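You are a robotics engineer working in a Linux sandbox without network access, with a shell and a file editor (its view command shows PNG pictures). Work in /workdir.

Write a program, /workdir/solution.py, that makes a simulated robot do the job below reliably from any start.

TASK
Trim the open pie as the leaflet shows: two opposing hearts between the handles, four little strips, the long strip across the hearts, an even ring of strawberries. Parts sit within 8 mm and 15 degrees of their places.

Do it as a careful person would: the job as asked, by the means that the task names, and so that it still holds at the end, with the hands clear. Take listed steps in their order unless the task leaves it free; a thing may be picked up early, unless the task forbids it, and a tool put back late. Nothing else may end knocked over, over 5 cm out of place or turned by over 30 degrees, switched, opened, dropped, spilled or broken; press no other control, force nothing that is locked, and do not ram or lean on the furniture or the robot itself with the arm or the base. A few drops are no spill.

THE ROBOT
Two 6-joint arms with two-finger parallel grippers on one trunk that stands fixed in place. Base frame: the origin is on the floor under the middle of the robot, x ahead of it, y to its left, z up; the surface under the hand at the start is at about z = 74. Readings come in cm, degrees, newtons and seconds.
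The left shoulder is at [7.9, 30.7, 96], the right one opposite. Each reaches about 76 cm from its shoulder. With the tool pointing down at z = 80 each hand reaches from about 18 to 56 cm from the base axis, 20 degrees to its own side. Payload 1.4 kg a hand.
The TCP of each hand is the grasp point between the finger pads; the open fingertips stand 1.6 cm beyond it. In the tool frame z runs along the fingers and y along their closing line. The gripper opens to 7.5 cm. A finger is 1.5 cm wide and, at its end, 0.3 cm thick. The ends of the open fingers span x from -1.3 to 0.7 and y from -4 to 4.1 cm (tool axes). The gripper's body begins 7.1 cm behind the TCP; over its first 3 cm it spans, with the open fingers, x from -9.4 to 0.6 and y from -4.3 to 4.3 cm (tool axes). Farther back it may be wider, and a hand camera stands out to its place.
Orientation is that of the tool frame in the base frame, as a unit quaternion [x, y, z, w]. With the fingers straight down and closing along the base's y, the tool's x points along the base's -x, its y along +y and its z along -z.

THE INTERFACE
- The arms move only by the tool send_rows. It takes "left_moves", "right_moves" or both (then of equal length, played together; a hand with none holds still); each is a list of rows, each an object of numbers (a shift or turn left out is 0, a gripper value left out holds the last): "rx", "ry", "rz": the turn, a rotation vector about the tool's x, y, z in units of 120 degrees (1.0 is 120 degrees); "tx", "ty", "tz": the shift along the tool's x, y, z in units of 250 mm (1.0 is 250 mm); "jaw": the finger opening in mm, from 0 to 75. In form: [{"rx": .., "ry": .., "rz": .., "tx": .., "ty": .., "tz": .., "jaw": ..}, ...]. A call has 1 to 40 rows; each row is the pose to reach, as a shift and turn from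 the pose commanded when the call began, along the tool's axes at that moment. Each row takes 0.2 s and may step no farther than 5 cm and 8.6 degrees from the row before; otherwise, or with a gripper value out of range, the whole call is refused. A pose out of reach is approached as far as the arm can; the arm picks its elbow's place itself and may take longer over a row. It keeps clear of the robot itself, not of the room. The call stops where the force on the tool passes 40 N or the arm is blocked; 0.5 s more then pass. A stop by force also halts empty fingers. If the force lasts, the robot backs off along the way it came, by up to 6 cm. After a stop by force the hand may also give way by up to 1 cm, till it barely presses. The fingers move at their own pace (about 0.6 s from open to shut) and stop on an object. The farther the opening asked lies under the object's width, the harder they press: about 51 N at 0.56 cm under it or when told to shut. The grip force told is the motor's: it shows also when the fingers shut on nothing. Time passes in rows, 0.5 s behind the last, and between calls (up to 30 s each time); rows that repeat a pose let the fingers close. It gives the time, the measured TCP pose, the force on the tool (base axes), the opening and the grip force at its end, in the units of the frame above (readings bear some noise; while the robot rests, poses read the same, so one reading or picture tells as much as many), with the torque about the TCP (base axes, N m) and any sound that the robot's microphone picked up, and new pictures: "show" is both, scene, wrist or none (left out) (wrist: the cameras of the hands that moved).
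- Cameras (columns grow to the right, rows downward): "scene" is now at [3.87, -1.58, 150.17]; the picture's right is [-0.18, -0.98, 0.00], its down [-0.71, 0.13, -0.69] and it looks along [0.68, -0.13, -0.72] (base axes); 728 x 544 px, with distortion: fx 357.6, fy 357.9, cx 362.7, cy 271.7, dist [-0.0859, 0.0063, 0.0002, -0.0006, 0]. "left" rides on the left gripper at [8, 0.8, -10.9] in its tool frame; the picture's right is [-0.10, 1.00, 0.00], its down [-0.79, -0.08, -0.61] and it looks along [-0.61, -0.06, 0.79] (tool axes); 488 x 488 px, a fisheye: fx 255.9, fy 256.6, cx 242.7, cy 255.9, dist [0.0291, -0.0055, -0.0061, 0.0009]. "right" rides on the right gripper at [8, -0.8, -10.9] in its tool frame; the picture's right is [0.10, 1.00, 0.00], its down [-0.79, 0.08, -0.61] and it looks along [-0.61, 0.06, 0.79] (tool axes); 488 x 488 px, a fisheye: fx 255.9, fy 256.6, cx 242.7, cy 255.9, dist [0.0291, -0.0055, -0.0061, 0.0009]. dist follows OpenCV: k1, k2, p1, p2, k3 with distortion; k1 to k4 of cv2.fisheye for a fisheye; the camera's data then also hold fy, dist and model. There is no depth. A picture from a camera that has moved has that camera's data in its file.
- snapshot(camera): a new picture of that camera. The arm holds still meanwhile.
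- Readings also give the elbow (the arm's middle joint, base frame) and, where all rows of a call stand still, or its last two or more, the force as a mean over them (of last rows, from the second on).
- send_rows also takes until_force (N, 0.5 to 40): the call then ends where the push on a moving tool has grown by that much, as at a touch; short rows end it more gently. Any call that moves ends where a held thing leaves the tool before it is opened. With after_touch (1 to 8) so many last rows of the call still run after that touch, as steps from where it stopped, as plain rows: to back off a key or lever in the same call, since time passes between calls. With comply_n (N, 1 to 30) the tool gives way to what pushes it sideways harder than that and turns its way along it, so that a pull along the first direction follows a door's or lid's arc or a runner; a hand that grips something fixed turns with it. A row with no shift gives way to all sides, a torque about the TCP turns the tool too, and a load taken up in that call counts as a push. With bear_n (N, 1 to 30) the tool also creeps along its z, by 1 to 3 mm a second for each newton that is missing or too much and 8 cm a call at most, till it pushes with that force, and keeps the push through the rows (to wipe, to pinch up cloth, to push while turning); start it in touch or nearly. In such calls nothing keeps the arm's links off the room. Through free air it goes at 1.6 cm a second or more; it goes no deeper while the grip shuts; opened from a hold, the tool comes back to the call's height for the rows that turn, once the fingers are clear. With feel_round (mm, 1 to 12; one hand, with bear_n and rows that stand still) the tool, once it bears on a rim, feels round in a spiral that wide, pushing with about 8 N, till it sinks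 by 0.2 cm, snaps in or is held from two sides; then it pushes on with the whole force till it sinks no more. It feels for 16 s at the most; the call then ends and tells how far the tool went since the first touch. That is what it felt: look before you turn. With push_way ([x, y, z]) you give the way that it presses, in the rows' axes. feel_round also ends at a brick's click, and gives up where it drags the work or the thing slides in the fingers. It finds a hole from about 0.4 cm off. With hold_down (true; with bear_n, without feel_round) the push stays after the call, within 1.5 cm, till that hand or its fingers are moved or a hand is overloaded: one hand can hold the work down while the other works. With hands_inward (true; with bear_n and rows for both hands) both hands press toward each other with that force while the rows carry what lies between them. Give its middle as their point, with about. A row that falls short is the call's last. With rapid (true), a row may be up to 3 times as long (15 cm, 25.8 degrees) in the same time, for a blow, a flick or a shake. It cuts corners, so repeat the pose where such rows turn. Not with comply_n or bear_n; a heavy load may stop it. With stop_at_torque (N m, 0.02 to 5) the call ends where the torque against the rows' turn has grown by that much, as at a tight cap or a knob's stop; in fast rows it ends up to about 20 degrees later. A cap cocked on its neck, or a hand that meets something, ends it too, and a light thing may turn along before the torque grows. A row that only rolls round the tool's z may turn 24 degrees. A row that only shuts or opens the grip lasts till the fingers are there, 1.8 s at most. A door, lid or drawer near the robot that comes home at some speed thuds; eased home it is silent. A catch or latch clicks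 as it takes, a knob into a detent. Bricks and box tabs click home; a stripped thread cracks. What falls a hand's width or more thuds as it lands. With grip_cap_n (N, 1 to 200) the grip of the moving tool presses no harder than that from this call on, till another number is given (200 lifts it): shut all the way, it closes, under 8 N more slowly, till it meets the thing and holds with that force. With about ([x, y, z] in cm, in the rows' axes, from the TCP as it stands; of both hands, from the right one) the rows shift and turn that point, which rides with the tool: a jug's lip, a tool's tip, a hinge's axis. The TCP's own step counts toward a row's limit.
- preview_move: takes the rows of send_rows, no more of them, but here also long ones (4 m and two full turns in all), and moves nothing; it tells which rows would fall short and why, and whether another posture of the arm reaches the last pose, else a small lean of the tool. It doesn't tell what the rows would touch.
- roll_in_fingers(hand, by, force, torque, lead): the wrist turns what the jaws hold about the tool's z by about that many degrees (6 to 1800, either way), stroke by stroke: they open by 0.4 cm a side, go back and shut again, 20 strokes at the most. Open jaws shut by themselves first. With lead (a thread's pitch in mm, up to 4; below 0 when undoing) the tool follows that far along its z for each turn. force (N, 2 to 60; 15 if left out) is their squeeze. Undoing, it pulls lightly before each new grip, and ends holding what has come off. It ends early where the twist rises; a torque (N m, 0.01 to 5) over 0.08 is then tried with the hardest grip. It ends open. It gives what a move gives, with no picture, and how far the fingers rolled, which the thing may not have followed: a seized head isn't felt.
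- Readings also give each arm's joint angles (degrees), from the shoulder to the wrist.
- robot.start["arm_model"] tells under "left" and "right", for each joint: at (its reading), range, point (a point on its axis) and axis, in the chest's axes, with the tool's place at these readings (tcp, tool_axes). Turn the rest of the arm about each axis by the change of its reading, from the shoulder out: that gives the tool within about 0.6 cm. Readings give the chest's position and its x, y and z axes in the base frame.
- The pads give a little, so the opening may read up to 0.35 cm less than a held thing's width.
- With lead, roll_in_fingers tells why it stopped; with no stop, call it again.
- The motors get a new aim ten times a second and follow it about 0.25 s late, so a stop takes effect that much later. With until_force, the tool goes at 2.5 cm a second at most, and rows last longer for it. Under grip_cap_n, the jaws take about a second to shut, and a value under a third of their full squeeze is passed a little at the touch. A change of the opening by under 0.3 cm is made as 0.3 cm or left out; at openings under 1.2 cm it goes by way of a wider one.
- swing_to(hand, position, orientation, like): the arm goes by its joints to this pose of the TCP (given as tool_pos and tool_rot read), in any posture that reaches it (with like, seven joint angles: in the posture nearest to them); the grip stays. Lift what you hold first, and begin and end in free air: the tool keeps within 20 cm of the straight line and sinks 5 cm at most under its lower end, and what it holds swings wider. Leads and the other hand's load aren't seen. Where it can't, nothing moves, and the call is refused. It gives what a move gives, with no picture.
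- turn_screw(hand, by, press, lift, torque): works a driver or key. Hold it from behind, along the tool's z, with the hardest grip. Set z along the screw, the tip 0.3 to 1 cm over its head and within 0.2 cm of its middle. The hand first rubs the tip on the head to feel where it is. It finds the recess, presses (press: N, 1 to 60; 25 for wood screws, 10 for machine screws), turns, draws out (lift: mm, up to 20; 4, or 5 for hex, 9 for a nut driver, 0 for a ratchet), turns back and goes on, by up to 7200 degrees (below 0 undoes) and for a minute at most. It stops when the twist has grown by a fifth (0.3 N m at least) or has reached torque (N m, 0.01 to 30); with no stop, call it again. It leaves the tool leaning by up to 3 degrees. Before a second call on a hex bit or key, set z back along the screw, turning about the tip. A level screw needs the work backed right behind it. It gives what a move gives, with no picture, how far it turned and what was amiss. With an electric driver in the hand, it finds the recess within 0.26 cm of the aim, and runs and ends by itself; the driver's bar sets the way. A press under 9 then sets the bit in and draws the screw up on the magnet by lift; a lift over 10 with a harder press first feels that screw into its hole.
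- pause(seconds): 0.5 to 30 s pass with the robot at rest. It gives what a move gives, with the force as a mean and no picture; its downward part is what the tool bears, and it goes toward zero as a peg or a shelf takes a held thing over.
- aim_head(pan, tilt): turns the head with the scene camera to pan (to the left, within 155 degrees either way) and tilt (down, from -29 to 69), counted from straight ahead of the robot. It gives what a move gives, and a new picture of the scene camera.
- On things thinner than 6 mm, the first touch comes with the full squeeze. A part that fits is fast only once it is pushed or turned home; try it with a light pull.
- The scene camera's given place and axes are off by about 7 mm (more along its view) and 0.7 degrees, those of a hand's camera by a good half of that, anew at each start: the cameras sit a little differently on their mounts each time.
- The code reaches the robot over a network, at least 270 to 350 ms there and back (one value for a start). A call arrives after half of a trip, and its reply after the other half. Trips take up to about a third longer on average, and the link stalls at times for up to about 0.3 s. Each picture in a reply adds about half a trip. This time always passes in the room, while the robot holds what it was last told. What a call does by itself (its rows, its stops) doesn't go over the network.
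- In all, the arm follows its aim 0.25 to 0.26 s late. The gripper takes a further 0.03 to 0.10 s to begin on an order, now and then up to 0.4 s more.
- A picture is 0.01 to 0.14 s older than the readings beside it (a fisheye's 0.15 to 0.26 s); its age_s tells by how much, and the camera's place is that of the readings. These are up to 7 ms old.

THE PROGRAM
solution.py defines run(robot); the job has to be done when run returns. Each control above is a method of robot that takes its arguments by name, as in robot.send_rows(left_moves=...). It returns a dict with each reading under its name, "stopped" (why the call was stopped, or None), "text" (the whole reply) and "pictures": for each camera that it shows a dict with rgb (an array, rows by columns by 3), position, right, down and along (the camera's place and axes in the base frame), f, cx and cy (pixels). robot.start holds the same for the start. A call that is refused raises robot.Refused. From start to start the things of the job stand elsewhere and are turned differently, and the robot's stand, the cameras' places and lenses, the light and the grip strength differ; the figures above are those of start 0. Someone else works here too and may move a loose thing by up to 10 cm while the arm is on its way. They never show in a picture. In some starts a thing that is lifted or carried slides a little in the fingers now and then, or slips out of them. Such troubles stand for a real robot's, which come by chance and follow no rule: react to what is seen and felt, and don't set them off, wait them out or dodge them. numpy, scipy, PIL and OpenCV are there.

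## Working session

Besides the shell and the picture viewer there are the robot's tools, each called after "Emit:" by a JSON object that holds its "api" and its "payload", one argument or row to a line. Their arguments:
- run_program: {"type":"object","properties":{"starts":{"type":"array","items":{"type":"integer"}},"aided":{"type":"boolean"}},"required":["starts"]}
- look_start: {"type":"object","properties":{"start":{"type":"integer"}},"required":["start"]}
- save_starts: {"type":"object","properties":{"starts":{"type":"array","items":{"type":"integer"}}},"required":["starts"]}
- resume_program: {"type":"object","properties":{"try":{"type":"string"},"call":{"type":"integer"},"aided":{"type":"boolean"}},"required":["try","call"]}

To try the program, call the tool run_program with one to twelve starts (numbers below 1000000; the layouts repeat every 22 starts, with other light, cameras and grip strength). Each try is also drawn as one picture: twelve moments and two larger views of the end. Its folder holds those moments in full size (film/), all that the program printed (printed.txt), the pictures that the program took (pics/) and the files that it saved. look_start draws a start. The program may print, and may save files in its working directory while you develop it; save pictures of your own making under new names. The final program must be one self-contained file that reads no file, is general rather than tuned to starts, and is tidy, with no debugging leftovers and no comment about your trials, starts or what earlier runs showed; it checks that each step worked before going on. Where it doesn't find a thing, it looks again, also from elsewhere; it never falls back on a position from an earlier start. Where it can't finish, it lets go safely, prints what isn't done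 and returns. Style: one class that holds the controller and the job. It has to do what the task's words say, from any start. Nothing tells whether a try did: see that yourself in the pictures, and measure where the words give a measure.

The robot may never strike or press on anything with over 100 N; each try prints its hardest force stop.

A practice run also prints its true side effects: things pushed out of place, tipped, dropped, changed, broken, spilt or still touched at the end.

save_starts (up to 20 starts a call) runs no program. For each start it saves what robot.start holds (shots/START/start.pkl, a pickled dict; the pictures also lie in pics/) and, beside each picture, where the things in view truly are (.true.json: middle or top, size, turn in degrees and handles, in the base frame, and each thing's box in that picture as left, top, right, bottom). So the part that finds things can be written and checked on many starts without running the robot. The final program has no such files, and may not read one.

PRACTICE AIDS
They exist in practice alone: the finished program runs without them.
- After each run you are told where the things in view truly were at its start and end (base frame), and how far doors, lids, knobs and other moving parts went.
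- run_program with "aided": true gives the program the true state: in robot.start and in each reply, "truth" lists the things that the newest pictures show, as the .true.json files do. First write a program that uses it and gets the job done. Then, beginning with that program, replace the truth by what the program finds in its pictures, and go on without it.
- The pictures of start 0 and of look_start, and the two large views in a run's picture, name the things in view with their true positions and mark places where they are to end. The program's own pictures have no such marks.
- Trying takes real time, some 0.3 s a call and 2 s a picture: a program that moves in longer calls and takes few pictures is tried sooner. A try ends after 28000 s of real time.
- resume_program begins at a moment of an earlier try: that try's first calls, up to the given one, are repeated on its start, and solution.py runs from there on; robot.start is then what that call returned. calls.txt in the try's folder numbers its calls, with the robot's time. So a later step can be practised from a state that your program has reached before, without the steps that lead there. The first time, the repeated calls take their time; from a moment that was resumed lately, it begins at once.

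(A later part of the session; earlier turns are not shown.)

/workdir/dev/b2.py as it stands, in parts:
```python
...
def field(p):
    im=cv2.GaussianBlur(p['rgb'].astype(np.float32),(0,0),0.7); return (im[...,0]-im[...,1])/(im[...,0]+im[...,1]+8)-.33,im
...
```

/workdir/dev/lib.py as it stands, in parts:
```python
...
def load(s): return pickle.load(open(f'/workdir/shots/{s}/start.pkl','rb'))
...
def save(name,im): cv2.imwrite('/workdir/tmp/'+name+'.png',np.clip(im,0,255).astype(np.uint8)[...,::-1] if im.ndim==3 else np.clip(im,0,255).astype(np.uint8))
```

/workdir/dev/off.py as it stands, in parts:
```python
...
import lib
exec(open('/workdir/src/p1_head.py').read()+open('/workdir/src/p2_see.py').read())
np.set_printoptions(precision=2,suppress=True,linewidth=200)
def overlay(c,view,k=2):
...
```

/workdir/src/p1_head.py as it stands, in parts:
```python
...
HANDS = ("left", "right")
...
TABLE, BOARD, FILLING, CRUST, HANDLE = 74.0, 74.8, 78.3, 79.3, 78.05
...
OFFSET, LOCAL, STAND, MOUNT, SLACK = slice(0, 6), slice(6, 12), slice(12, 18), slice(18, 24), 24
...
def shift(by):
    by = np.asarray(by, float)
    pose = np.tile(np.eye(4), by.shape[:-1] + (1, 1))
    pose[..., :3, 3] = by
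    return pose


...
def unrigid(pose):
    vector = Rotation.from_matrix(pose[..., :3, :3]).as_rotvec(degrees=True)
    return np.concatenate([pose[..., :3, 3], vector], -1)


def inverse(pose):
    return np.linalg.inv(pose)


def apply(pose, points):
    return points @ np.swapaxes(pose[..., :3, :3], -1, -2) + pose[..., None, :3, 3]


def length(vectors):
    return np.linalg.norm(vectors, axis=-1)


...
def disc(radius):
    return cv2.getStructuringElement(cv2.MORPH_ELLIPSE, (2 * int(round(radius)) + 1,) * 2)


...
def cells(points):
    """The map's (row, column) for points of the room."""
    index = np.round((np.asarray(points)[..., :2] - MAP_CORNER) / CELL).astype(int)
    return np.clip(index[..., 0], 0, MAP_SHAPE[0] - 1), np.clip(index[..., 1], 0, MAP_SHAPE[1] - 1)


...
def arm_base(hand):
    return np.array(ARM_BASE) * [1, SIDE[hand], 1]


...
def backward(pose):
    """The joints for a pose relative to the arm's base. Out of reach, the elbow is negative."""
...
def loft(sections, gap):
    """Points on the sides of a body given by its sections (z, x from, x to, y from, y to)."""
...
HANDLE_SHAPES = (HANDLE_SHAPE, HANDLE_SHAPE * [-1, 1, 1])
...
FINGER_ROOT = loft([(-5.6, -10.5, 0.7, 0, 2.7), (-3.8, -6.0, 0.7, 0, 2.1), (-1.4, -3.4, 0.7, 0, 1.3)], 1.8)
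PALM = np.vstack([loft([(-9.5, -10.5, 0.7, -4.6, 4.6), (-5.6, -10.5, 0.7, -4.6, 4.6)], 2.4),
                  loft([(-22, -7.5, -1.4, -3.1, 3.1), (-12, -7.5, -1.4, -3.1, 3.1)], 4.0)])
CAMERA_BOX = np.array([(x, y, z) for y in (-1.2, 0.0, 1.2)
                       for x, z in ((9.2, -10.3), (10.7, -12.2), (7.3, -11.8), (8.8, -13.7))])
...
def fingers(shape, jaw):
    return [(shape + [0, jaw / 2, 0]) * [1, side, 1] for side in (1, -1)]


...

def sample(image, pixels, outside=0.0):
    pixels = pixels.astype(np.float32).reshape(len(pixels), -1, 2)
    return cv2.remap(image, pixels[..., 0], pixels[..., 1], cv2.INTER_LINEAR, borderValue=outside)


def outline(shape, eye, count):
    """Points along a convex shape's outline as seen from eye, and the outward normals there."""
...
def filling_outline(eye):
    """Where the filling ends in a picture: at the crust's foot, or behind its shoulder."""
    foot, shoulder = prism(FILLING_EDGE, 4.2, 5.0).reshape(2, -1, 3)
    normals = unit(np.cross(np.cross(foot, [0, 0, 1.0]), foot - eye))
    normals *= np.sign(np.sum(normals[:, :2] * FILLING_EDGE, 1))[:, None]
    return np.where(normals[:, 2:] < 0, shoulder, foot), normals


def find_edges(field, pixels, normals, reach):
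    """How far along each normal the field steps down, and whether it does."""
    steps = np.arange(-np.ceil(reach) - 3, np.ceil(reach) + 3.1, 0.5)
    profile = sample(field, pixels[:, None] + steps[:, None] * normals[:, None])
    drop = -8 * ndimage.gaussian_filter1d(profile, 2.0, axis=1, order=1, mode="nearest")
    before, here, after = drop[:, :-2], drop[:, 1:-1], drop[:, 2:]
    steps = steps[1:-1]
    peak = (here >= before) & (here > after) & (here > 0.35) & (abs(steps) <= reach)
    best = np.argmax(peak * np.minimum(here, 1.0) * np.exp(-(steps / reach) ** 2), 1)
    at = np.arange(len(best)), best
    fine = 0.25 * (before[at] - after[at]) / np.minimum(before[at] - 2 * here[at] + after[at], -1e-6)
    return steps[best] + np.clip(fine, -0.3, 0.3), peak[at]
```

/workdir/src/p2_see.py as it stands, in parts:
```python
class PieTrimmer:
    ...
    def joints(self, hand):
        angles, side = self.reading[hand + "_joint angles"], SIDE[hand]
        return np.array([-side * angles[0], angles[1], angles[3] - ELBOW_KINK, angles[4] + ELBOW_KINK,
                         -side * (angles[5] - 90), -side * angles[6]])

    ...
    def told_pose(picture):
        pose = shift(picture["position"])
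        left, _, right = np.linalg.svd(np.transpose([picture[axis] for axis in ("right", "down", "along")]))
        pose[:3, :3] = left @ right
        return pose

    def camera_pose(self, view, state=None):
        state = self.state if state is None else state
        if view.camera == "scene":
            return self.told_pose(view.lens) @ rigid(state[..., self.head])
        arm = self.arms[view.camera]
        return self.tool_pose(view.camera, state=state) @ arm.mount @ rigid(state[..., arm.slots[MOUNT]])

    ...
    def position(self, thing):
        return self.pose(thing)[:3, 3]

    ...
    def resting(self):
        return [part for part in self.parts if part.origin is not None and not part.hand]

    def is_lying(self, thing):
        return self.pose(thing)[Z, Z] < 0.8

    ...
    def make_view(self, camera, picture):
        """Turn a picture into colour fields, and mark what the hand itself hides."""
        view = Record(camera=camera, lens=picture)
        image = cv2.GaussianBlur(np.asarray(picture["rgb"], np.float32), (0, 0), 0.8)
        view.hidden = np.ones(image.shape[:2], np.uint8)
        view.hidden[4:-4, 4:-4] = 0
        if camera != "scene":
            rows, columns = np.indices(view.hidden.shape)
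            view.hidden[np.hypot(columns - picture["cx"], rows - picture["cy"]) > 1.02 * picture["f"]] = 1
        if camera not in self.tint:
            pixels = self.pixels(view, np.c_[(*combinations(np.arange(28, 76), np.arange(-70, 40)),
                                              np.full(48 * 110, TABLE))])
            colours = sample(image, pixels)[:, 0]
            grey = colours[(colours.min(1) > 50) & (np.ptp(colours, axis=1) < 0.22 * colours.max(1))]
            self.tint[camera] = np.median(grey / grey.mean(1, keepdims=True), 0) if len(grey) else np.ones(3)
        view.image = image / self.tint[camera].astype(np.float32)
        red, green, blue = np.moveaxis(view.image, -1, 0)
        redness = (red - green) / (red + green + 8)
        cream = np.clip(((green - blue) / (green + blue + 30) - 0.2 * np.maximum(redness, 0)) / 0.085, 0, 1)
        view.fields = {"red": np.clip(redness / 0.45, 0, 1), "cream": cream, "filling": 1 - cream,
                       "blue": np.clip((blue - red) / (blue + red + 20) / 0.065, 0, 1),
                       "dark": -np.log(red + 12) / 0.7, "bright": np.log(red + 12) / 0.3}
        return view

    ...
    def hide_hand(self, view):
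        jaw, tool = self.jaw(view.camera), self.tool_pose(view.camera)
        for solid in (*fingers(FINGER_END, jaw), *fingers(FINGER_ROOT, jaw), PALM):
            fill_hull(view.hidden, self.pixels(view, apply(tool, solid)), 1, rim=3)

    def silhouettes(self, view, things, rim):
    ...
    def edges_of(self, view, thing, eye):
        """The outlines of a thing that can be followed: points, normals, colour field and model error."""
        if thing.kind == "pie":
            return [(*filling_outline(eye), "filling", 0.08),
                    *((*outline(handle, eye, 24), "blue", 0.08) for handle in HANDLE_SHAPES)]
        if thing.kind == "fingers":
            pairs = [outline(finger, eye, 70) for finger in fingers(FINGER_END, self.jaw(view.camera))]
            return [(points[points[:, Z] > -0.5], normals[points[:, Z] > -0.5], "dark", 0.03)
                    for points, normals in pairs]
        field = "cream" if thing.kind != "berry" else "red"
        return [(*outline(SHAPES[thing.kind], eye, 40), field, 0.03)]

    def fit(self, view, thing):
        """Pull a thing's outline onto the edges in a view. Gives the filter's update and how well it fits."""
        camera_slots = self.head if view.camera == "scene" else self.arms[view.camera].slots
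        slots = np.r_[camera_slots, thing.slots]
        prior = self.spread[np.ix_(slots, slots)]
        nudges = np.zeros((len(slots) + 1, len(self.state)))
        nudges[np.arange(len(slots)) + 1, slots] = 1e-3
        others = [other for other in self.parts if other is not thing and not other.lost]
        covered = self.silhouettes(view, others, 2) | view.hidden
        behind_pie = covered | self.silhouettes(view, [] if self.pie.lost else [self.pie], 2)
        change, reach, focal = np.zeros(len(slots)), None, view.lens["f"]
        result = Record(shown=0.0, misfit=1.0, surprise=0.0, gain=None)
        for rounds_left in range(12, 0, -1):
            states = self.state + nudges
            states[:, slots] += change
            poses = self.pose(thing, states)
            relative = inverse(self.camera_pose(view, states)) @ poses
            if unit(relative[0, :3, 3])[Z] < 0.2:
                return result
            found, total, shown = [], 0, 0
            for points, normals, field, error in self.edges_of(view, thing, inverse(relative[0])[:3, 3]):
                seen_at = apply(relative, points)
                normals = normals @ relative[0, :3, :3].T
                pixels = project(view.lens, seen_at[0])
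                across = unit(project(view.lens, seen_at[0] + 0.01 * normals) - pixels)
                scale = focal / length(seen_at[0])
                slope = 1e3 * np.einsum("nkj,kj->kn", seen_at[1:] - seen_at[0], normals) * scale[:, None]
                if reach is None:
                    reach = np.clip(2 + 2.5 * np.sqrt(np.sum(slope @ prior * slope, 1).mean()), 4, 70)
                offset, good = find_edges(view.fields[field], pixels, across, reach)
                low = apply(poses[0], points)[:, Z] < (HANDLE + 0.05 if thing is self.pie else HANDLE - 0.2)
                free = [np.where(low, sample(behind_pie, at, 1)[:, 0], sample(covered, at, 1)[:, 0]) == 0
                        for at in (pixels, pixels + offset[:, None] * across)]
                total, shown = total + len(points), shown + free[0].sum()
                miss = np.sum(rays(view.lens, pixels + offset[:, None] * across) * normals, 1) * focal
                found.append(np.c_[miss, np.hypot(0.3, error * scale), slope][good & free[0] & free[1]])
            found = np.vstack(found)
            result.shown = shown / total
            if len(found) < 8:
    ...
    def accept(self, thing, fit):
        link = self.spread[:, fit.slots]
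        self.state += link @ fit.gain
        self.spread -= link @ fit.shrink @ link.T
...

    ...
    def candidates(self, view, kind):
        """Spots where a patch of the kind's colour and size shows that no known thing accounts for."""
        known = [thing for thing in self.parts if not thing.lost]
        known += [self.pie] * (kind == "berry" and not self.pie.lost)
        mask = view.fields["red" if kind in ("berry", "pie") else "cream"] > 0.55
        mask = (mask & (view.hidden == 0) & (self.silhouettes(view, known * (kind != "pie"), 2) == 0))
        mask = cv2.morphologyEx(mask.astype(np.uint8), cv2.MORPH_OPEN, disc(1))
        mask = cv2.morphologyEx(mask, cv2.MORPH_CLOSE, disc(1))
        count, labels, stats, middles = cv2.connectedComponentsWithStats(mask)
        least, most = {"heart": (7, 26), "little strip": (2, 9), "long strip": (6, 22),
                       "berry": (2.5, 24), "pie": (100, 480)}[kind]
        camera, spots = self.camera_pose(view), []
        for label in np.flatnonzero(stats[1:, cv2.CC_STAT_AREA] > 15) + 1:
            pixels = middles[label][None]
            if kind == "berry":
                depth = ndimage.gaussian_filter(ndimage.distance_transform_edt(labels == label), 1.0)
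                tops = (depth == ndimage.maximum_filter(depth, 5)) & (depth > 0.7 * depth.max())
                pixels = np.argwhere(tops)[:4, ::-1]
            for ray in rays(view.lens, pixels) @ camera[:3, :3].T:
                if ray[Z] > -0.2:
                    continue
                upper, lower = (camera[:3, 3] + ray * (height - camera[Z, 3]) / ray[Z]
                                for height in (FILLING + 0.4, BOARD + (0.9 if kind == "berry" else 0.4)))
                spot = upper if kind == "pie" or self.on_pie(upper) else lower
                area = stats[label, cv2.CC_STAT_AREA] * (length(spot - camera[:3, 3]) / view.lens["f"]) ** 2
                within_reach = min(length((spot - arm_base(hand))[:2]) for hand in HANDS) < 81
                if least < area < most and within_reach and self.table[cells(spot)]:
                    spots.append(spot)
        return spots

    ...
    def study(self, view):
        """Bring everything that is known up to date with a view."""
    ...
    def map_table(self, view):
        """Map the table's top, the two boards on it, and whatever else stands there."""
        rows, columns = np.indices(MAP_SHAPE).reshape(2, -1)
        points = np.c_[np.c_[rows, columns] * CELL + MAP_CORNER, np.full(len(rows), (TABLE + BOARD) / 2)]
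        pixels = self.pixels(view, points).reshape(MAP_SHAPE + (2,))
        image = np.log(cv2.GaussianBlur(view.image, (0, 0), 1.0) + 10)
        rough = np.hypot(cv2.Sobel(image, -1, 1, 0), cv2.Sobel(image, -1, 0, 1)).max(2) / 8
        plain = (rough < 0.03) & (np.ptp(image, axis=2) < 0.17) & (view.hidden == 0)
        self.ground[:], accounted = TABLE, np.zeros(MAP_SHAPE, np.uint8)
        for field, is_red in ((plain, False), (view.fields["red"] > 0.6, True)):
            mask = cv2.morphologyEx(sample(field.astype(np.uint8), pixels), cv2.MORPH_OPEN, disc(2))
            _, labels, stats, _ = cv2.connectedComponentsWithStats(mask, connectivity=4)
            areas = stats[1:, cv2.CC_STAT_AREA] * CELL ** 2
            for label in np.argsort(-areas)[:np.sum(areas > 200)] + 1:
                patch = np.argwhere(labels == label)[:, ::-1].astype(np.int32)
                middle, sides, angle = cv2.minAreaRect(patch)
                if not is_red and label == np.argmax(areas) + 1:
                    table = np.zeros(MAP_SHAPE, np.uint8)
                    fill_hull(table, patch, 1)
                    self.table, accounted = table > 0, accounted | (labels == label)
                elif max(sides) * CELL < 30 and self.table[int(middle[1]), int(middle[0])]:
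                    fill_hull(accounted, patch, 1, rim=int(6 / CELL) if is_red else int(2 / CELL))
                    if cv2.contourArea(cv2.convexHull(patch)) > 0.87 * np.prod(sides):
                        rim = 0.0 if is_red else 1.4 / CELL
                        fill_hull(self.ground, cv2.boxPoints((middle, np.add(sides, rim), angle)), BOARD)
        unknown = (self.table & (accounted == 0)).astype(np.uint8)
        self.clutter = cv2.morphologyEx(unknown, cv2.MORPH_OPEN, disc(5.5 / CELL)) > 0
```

View /workdir/tmp/a.png

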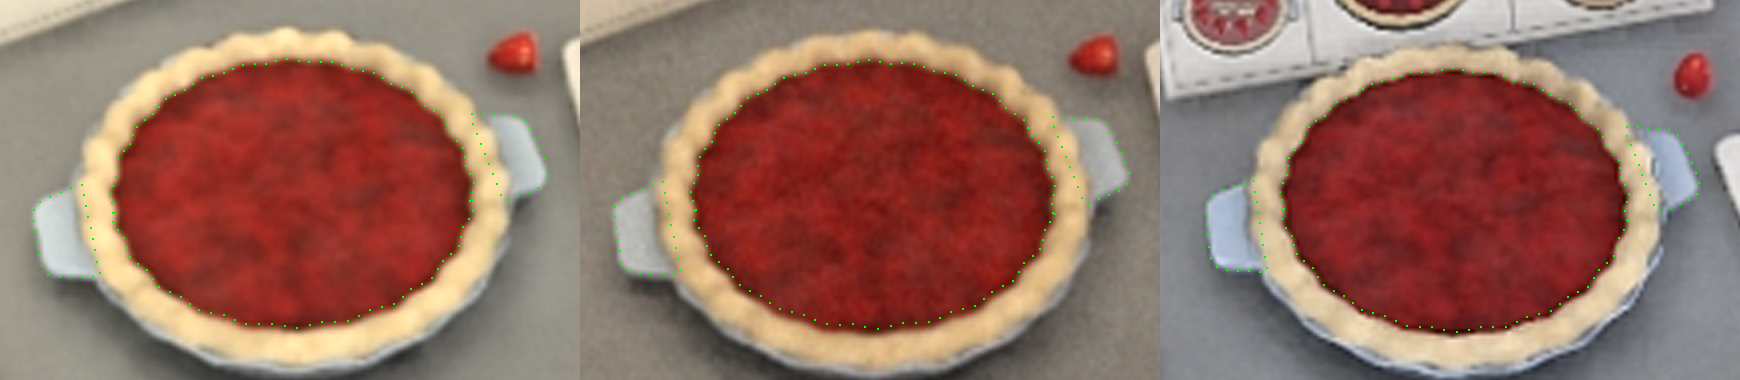

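```bash
cd /workdir; python - <<'E'
s=open('/workdir/src/p2_see.py').read()
s=s.replace('''"cream": cream, "filling": 1 - cream,''','''"cream": cream,
                       "filling": np.clip((redness - 0.12) / 0.4, 0, 1),''')
s=s.replace('''            return [(*filling_outline(eye), "filling", 0.08),
                    *((*outline(handle, eye, 24), "blue", 0.08) for handle in HANDLE_SHAPES)]
''','''            return [(*filling_outline(eye), "filling", 0.08), (*handles_outline(eye), "blue", 0.06)]
''')
s=s.replace('''        behind_pie = covered | self.silhouettes(view, [] if self.pie.lost else [self.pie], 2)
''','''        behind_pie = covered | self.silhouettes(view, [self.pie] * (thing is not self.pie and not self.pie.lost), 2)
''')
s=s.replace('''< (HANDLE + 0.05 if thing is self.pie else HANDLE - 0.2)''','''< FILLING - 0.5''')
s=s.replace('''and within_reach and self.table[cells(spot)]:''','''and within_reach and self.table[cells(spot)] and not self.clutter[cells(spot)]:''')
s=s.replace('''cv2.GaussianBlur(view.image, (0, 0), 1.0) + 10''','''cv2.GaussianBlur(view.image, (0, 0), 1.2) + 10''').replace('rough < 0.03','rough < 0.022')
s=s.replace('''mask = cv2.morphologyEx(sample(field.astype(np.uint8), pixels), cv2.MORPH_OPEN, disc(2))''','''mask = cv2.morphologyEx(sample(field.astype(np.uint8), pixels), cv2.MORPH_OPEN, disc(2 if is_red else 6))''')
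open('/workdir/src/p2_see.py','w').write(s)
s=open('/workdir/src/p1_head.py').read()
s=s.replace('''def find_edges(''','''def handles_outline(eye):
    """The handles' outlines as far as they show beside the crust."""
    points, normals = np.concatenate([outline(handle, eye, 48) for handle in HANDLE_SHAPES], 1)
    at_crust = points + (eye - points) * ((5.0 - points[:, Z]) / (eye[Z] - points[:, Z]))[:, None]
    shown = (length(points[:, :2]) > 14.2) & (length(at_crust[:, :2]) > 13.4)
    return points[shown], normals[shown]


def find_edges(''')
s=s.replace('''def sample(image, pixels, outside=0.0):
    pixels = pixels.astype(np.float32).reshape(len(pixels), -1, 2)
''','''def sample(image, pixels, outside=0.0):
    pixels = pixels.astype(np.float32).reshape(len(pixels), -1, 2)
''')
open('/workdir/src/p1_head.py','w').write(s)
s=open('/workdir/src/p2_see.py').read()
s=s.replace('''                seen_at = apply(relative, points)
''','''                if not len(points):
                    continue
                seen_at = apply(relative, points)
''')
open('/workdir/src/p2_see.py','w').write(s)
E
cd dev; cat > t3.py <<'E'
from off import *
V=pickle.load(open('/workdir/tmp/views.pkl','rb'))
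s=int(sys.argv[1]); show=[int(x) for x in sys.argv[2:]]
D=pickle.load(open(f'/workdir/runs/011_start{s}/log.pkl','rb')); c=PieTrimmer(Record(start=D['start']))
T={}
for e in D['log']:
    for t in e['r'].get('truth') or []: T[tuple(np.round(t['centre'],0))]=t
T=list(T.values())
p=[e for e in D['log'] if e['tag']=='head'][0]['r']['pictures']['scene']
v=c.make_view('scene',p); c.map_table(v); c.study(v); print([sum(t.kind==k for t in c.resting()) for k in ('heart','little strip','long strip','berry')])
S=[e for e in D['log'] if e['tag']=='snap']; ims=[]
for i,e in enumerate(S):
    h=e['h']; c.reading=e['r']; q=c.joints(h); qc=backward(inverse(shift(arm_base(h)))@shift(e['cmd'][0])@np.block([[e['cmd'][1],np.zeros((3,1))],[np.zeros((1,3)),1]]))
    c.arms[h].lean=np.clip((qc[0]-q[0])/.25,-1,1)
    t0=time.time(); v=c.make_view(h,e['r']['pictures'][h]); pre=c.camera_pose(v); c.study(v); cam=c.camera_pose(v)
    ref=[p for p in V if p['s']==s and p['i']==i][0]; ref=c.told_pose(ref); err=[]
    for t in c.resting():
        if t.seen==c.looks:
            P=apply(ref@inverse(cam),c.position(t)[None])[0]; x=min(T,key=lambda x:length(P-x['centre']))
            if length(P-cam[:3,3])<32: err.append(P-x['centre'])
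    err=np.array(err).reshape(-1,3); err=err[length(err)<3]
    print(i,h[0],'%.1fs'%(time.time()-t0),'step',unrigid(inverse(pre)@cam),'dz %.2f tilt %.2f'%(cam[2,3]-ref[2,3],np.degrees(length(cam[2,:3]-ref[2,:3]))),'n',len(err),'err',abs(err).max(0) if len(err) else '','pie' if c.pie.seen==c.looks else '','lost',sum(t.lost for t in c.parts),'ly',sum(c.is_lying(t) for t in c.resting()))
    if i in show: ims.append(overlay(c,v,2))
for h in HANDS: print(h,c.state[c.arms[h].slots[MOUNT]],[p for p in V if p['s']==s and p['h']==h][0]['mount'],c.state[c.arms[h].slots[SLACK]])
if ims: lib.save('a',np.hstack(ims))
E
python t3.py 20 0 24
```

```text
[2, 4, 1, 8]
0 l 0.2s step [ 0.33  1.65  0.42  2.28 -2.85  2.78] dz 0.43 tilt 0.98 n 7 err [0.23 0.16 0.39]  lost 2 ly 2
1 l 0.1s step [ 0.29  0.08  0.17 -0.85 -0.41 -0.3 ] dz 0.16 tilt 0.40 n 7 err [0.22 0.11 0.19]  lost 2 ly 2
2 l 0.1s step [ 0.29 -0.04 -0.07  0.66 -0.37  0.12] dz 0.14 tilt 0.27 n 7 err [0.11 0.16 0.17]  lost 2 ly 2
3 l 0.1s step [ 0.04 -0.24  0.04  0.28 -0.17 -0.39] dz 0.20 tilt 0.36 n 7 err [0.08 0.15 0.25] pie lost 2 ly 2
4 l 0.2s step [ 0.01 -0.37  0.01  0.44 -0.12  0.18] dz 0.23 tilt 0.49 n 4 err [0.13 0.15 0.18]  lost 2 ly 2
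5 l 0.2s step [ 0.11  0.06  0.01 -0.51  0.19  0.43] dz 0.02 tilt 0.17 n 6 err [0.12 0.23 0.11]  lost 2 ly 2
6 l 0.1s step [ 0.07 -0.09 -0.06  0.28  0.11  0.23] dz 0.18 tilt 0.50 n 6 err [0.12 0.14 0.19]  lost 2 ly 2
7 l 0.1s step [-0.12 -0.2   0.03 -0.19  0.1  -0.41] dz 0.10 tilt 0.36 n 6 err [0.07 0.32 0.16]  lost 2 ly 2
8 l 0.1s step [-0.03 -0.04 -0.   -0.12 -0.19  0.03] dz 0.25 tilt 0.57 n 7 err [0.17 0.16 0.18]  lost 2 ly 2
9 l 0.1s step [-0.04  0.2  -0.17 -0.31 -0.34 -0.27] dz 0.20 tilt 0.42 n 7 err [0.07 0.19 0.24]  lost 2 ly 2
10 l 0.1s step [-0.03 -0.15 -0.05  0.49  0.08  0.  ] dz 0.45 tilt 0.79 n 4 err [0.15 0.23 0.25]  lost 2 ly 2
11 l 0.2s step [ 0.02 -0.05  0.02 -0.2   0.07 -0.21] dz 0.11 tilt 0.25 n 6 err [0.16 0.17 0.15] pie lost 2 ly 2
12 l 0.1s step [-0.06 -0.1   0.01  0.11 -0.07  0.19] dz 0.27 tilt 0.50 n 6 err [0.24 0.15 0.21]  lost 2 ly 2
13 l 0.1s step [ 0.05  0.04 -0.11 -0.22  0.21 -0.14] dz 0.31 tilt 0.58 n 6 err [0.2  0.15 0.2 ]  lost 2 ly 2
14 l 0.1s step [-0.07 -0.18 -0.06  0.24 -0.18 -0.04] dz 0.36 tilt 0.59 n 4 err [0.2  0.21 0.18]  lost 2 ly 2
15 l 0.2s step [ 0.1   0.07 -0.09 -0.09  0.17  0.31] dz 0.03 tilt 0.14 n 4 err [0.06 0.15 0.08]  lost 2 ly 2
16 l 0.1s step [-0.05 -0.02 -0.01  0.06 -0.13  0.09] dz 0.30 tilt 0.51 n 5 err [0.22 0.18 0.18]  lost 2 ly 2
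17 l 0.2s step [ 0.12  0.17 -0.17  0.25  0.16  0.52] dz 0.18 tilt 0.24 n 7 err [0.16 0.14 0.17]  lost 2 ly 2
18 l 0.1s step [-0.01 -0.17 -0.08  0.53  0.01 -0.12] dz 0.16 tilt 0.28 n 6 err [0.17 0.12 0.16]  lost 2 ly 2
19 l 0.2s step [-0.02  0.03 -0.05  0.06 -0.14 -0.09] dz 0.16 tilt 0.27 n 7 err [0.14 0.18 0.16]  lost 2 ly 2
20 l 0.1s step [ 0.07  0.05  0.11 -0.32  0.3   0.12] dz 0.14 tilt 0.28 n 7 err [0.13 0.14 0.13] pie lost 2 ly 2
21 l 0.2s step [ 0.07 -0.07 -0.06  0.28  0.02  0.07] dz 0.10 tilt 0.11 n 7 err [0.14 0.19 0.14] pie lost 2 ly 2
22 l 0.1s step [-0.02  0.01 -0.02  0.    0.16  0.01] dz 0.24 tilt 0.36 n 7 err [0.21 0.13 0.2 ]  lost 2 ly 2
23 l 0.1s step [ 0.07 -0.05 -0.02 -0.02 -0.06  0.01] dz 0.12 tilt 0.23 n 6 err [0.08 0.21 0.14] pie lost 2 ly 2
24 r 0.2s step [-0.03  0.09  0.36 -1.9   0.92  3.24] dz -0.18 tilt 1.49 n 4 err [0.3  0.3  0.32]  lost 2 ly 1
25 r 0.2s step [-0.48 -0.03 -0.29  0.29  0.22  0.59] dz 0.15 tilt 0.28 n 3 err [0.16 0.15 0.2 ]  lost 2 ly 1
26 r 0.2s step [-0.04 -0.04  0.1  -0.01  0.18 -0.38] dz -0.11 tilt 0.94 n 3 err [0.08 0.06 0.06]  lost 2 ly 1
27 r 0.1s step [-0.07  0.1  -0.21  1.48  0.16 -0.12] dz 0.07 tilt 0.66 n 4 err [0.18 0.1  0.04]  lost 2 ly 1
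28 r 0.1s step [-0.01 -0.06 -0.07  0.26 -0.73 -0.28] dz -0.00 tilt 0.27 n 3 err [0.2  0.18 0.06]  lost 2 ly 1
29 r 0.2s step [-0.09  0.11  0.09  0.05  0.07 -0.13] dz 0.11 tilt 0.34 n 3 err [0.11 0.18 0.14] pie lost 2 ly 1
30 r 0.2s step [-0.03 -0.02 -0.17  0.14  0.01 -0.08] dz 0.11 tilt 0.25 n 3 err [0.23 0.1  0.14]  lost 2 ly 1
31 r 0.2s step [-0.12 -0.   -0.07  0.03 -0.35 -0.08] dz 0.09 tilt 0.29 n 1 err [0.08 0.14 0.1 ]  lost 2 ly 1
32 r 0.1s step [ 0.13  0.03  0.   -0.21  0.34 -0.11] dz 0.04 tilt 0.49 n 5 err [0.11 0.26 0.21]  lost 2 ly 1
33 r 0.1s step [-0.03 -0.1  -0.21  0.5  -0.35  0.17] dz 0.09 tilt 0.13 n 2 err [0.26 0.2  0.12]  lost 2 ly 1
34 r 0.2s step [ 0.09 -0.07  0.13 -0.19  0.34 -0.08] dz -0.05 tilt 0.33 n 5 err [0.15 0.18 0.05] pie lost 2 ly 1
35 r 0.1s step [-0.14 -0.01 -0.2   0.01 -0.36  0.07] dz 0.07 tilt 0.38 n 4 err [0.18 0.16 0.15]  lost 2 ly 1
36 r 0.2s step [ 0.06 -0.3   0.07  0.32  0.27 -0.37] dz -0.10 tilt 0.40 n 0 err  pie lost 2 ly 1
37 r 0.2s step [-0.03  0.1  -0.02 -0.12  0.08 -0.03] dz -0.02 tilt 0.34 n 0 err  pie lost 2 ly 1
38 r 0.2s step [ 0.05  0.01  0.04 -0.1   0.09  0.02] dz -0.14 tilt 0.44 n 0 err  pie lost 2 ly 1
39 r 0.4s step [ 0.02 -0.01 -0.2   0.14 -0.16  0.08] dz 0.10 tilt 0.46 n 2 err [0.06 0.03 0.09] pie lost 1 ly 2
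40 r 0.1s step [ 0.05 -0.04  0.09 -0.13  0.19 -0.04] dz -0.14 tilt 0.64 n 0 err  pie lost 1 ly 2
41 r 0.2s step [-0.02  0.09  0.07 -0.04 -0.03 -0.13] dz -0.05 tilt 0.47 n 1 err [0.03 0.04 0.11] pie lost 1 ly 2
42 r 0.2s step [ 0.15 -0.1   0.12  0.02  0.13  0.17] dz -0.17 tilt 0.60 n 1 err [0.04 0.09 0.09] pie lost 1 ly 2
43 r 0.2s step [-0.01  0.05 -0.15  0.19 -0.21  0.05] dz 0.01 tilt 0.39 n 1 err [0.17 0.09 0.09] pie lost 1 ly 2
44 r 0.2s step [ 0.09 -0.04  0.04 -0.04  0.34 -0.05] dz -0.15 tilt 0.54 n 0 err  pie lost 1 ly 2
45 r 0.2s step [-0.02  0.15 -0.11  0.19  0.1   0.13] dz 0.01 tilt 0.51 n 1 err [0.03 0.07 0.1 ] pie lost 1 ly 2
46 r 0.1s step [-0.04 -0.17 -0.02  0.3  -0.38 -0.04] dz -0.03 tilt 0.44 n 1 err [0.15 0.05 0.03] pie lost 1 ly 2
47 r 0.2s step [ 0.01  0.    0.04 -0.08 -0.02 -0.04] dz -0.11 tilt 0.48 n 1 err [0.01 0.07 0.08] pie lost 1 ly 2
left [-0.72 -0.1  -0.23  0.02 -0.33 -0.05] [ 0.36 -0.53  0.08  0.39 -0.4   0.33] 0.19236972186311474
right [-0.26 -0.12  0.15  0.23  0.06  0.02] [-0.13 -0.15 -0.13  0.11  0.17  0.06] 0.19813304375157081
```

View /workdir/tmp/a.png

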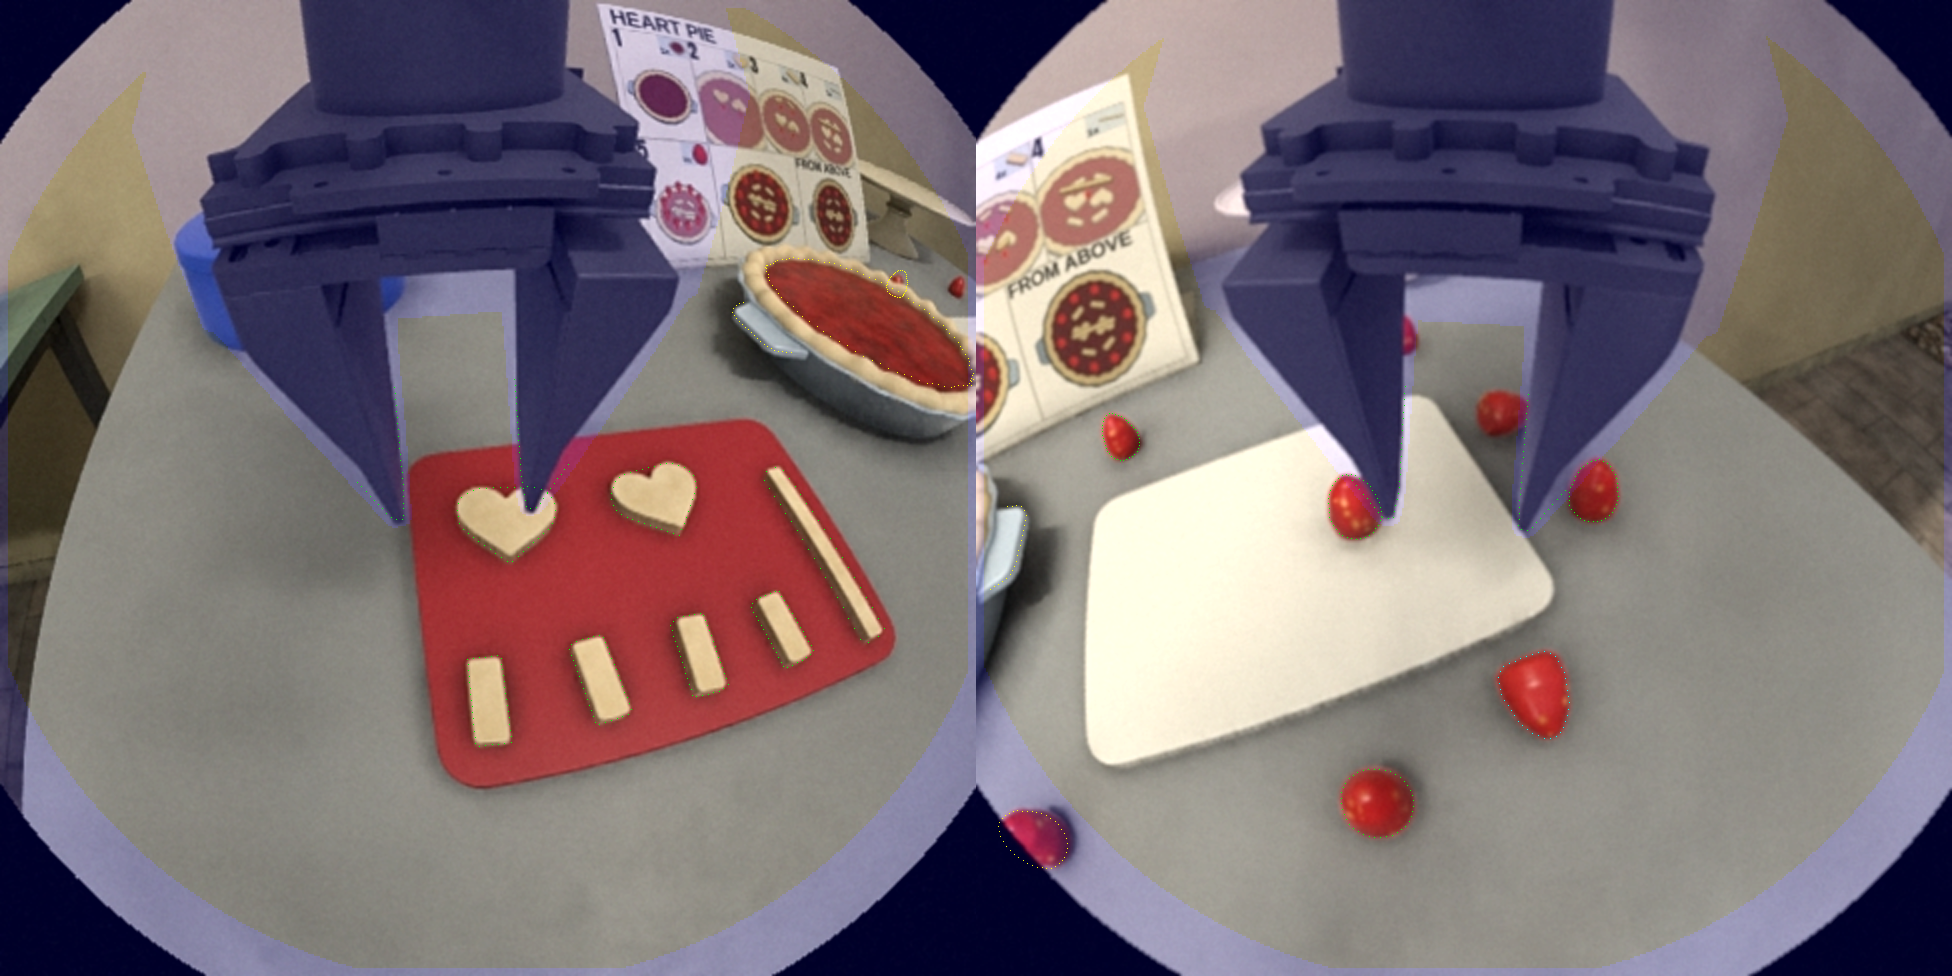

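```bash
cd /workdir; python - <<'E'
s=open('/workdir/src/p1_head.py').read()
s=s.replace('''PALM = np.vstack([loft([(-9.5, -10.5, 0.7, -4.6, 4.6), (-5.6, -10.5, 0.7, -4.6, 4.6)], 2.4),
                  loft([(-22, -7.5, -1.4, -3.1, 3.1), (-12, -7.5, -1.4, -3.1, 3.1)], 4.0)])
''','''PALM = loft([(-9.5, -10.5, 0.7, -4.6, 4.6), (-5.6, -10.5, 0.7, -4.6, 4.6)], 2.4)
MOTOR = loft([(-15.0, -7.5, -1.4, -3.1, 3.1), (-9.5, -7.5, -1.4, -3.1, 3.1)], 4.0)
''')
open('/workdir/src/p1_head.py','w').write(s)
s=open('/workdir/src/p2_see.py').read()
s=s.replace('''*fingers(FINGER_ROOT, jaw), PALM):''','''*fingers(FINGER_ROOT, jaw), PALM, MOTOR):''').replace('1.02 * picture["f"]','1.08 * picture["f"]')
open('/workdir/src/p2_see.py','w').write(s)
E
cd dev; cat > t4.py <<'E'
from off import *
ims=[];M=[]
for s in range(40):
    st=lib.load(s); c=PieTrimmer(Record(start=st))
    for h in HANDS:
        v=c.make_view(h,st['pictures'][h]); tips = Record(kind="fingers", slots=np.zeros(0, int), origin=np.eye(4), hand=h)
        f=c.fit(v,tips)
        if f.gain is not None: c.accept(tips,f)
        m=c.state[c.arms[h].slots[MOUNT]]; M.append(np.r_[h=='left',f.misfit,f.surprise,m])
        if s in (20,8,9,3):
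            print(s,h,M[-1]); im=overlay(c,v,6); ims.append(np.hstack([im[1300:1640,840:1140],im[1300:1640,1660:1960]]))
M=np.array(M)
for k in (0,1): m=M[(M[:,0]==k)&(M[:,1]<.4)]; print(len(m),m.mean(0),m.std(0))
lib.save('a',np.vstack([np.hstack(ims[i*2:i*2+2]) for i in range(4)]))
E
python t4.py
```

```text
3 left [ 1.    0.27  0.3  -0.05 -0.12 -0.12  0.1  -0.03  0.05]
3 right [ 0.    0.25  0.62  0.03  0.1   0.25 -0.01  0.02 -0.07]
8 left [ 1.    0.25  1.7  -0.24  0.29  0.22 -0.1  -0.09 -0.12]
8 right [ 0.    0.28  2.56 -0.5  -0.    0.09  0.01 -0.27  0.14]
9 left [ 1.    0.48  6.41  0.28 -0.06 -0.81  0.03  0.14 -0.24]
9 right [ 0.    0.23  6.17  0.33 -0.25  0.75  0.12  0.14 -0.01]
20 left [ 1.    0.29  5.23 -0.73 -0.13 -0.16  0.09 -0.32 -0.  ]
20 right [ 0.    0.28  0.8  -0.22 -0.16  0.1   0.11 -0.1  -0.05]
40 [ 0.    0.27  2.29 -0.02 -0.06  0.15  0.06 -0.02  0.01] [0.   0.03 2.27 0.18 0.21 0.39 0.09 0.09 0.09]
30 [ 1.    0.28  1.9   0.   -0.06 -0.1   0.07  0.01 -0.05] [0.   0.03 1.4  0.23 0.18 0.34 0.08 0.11 0.09]
```

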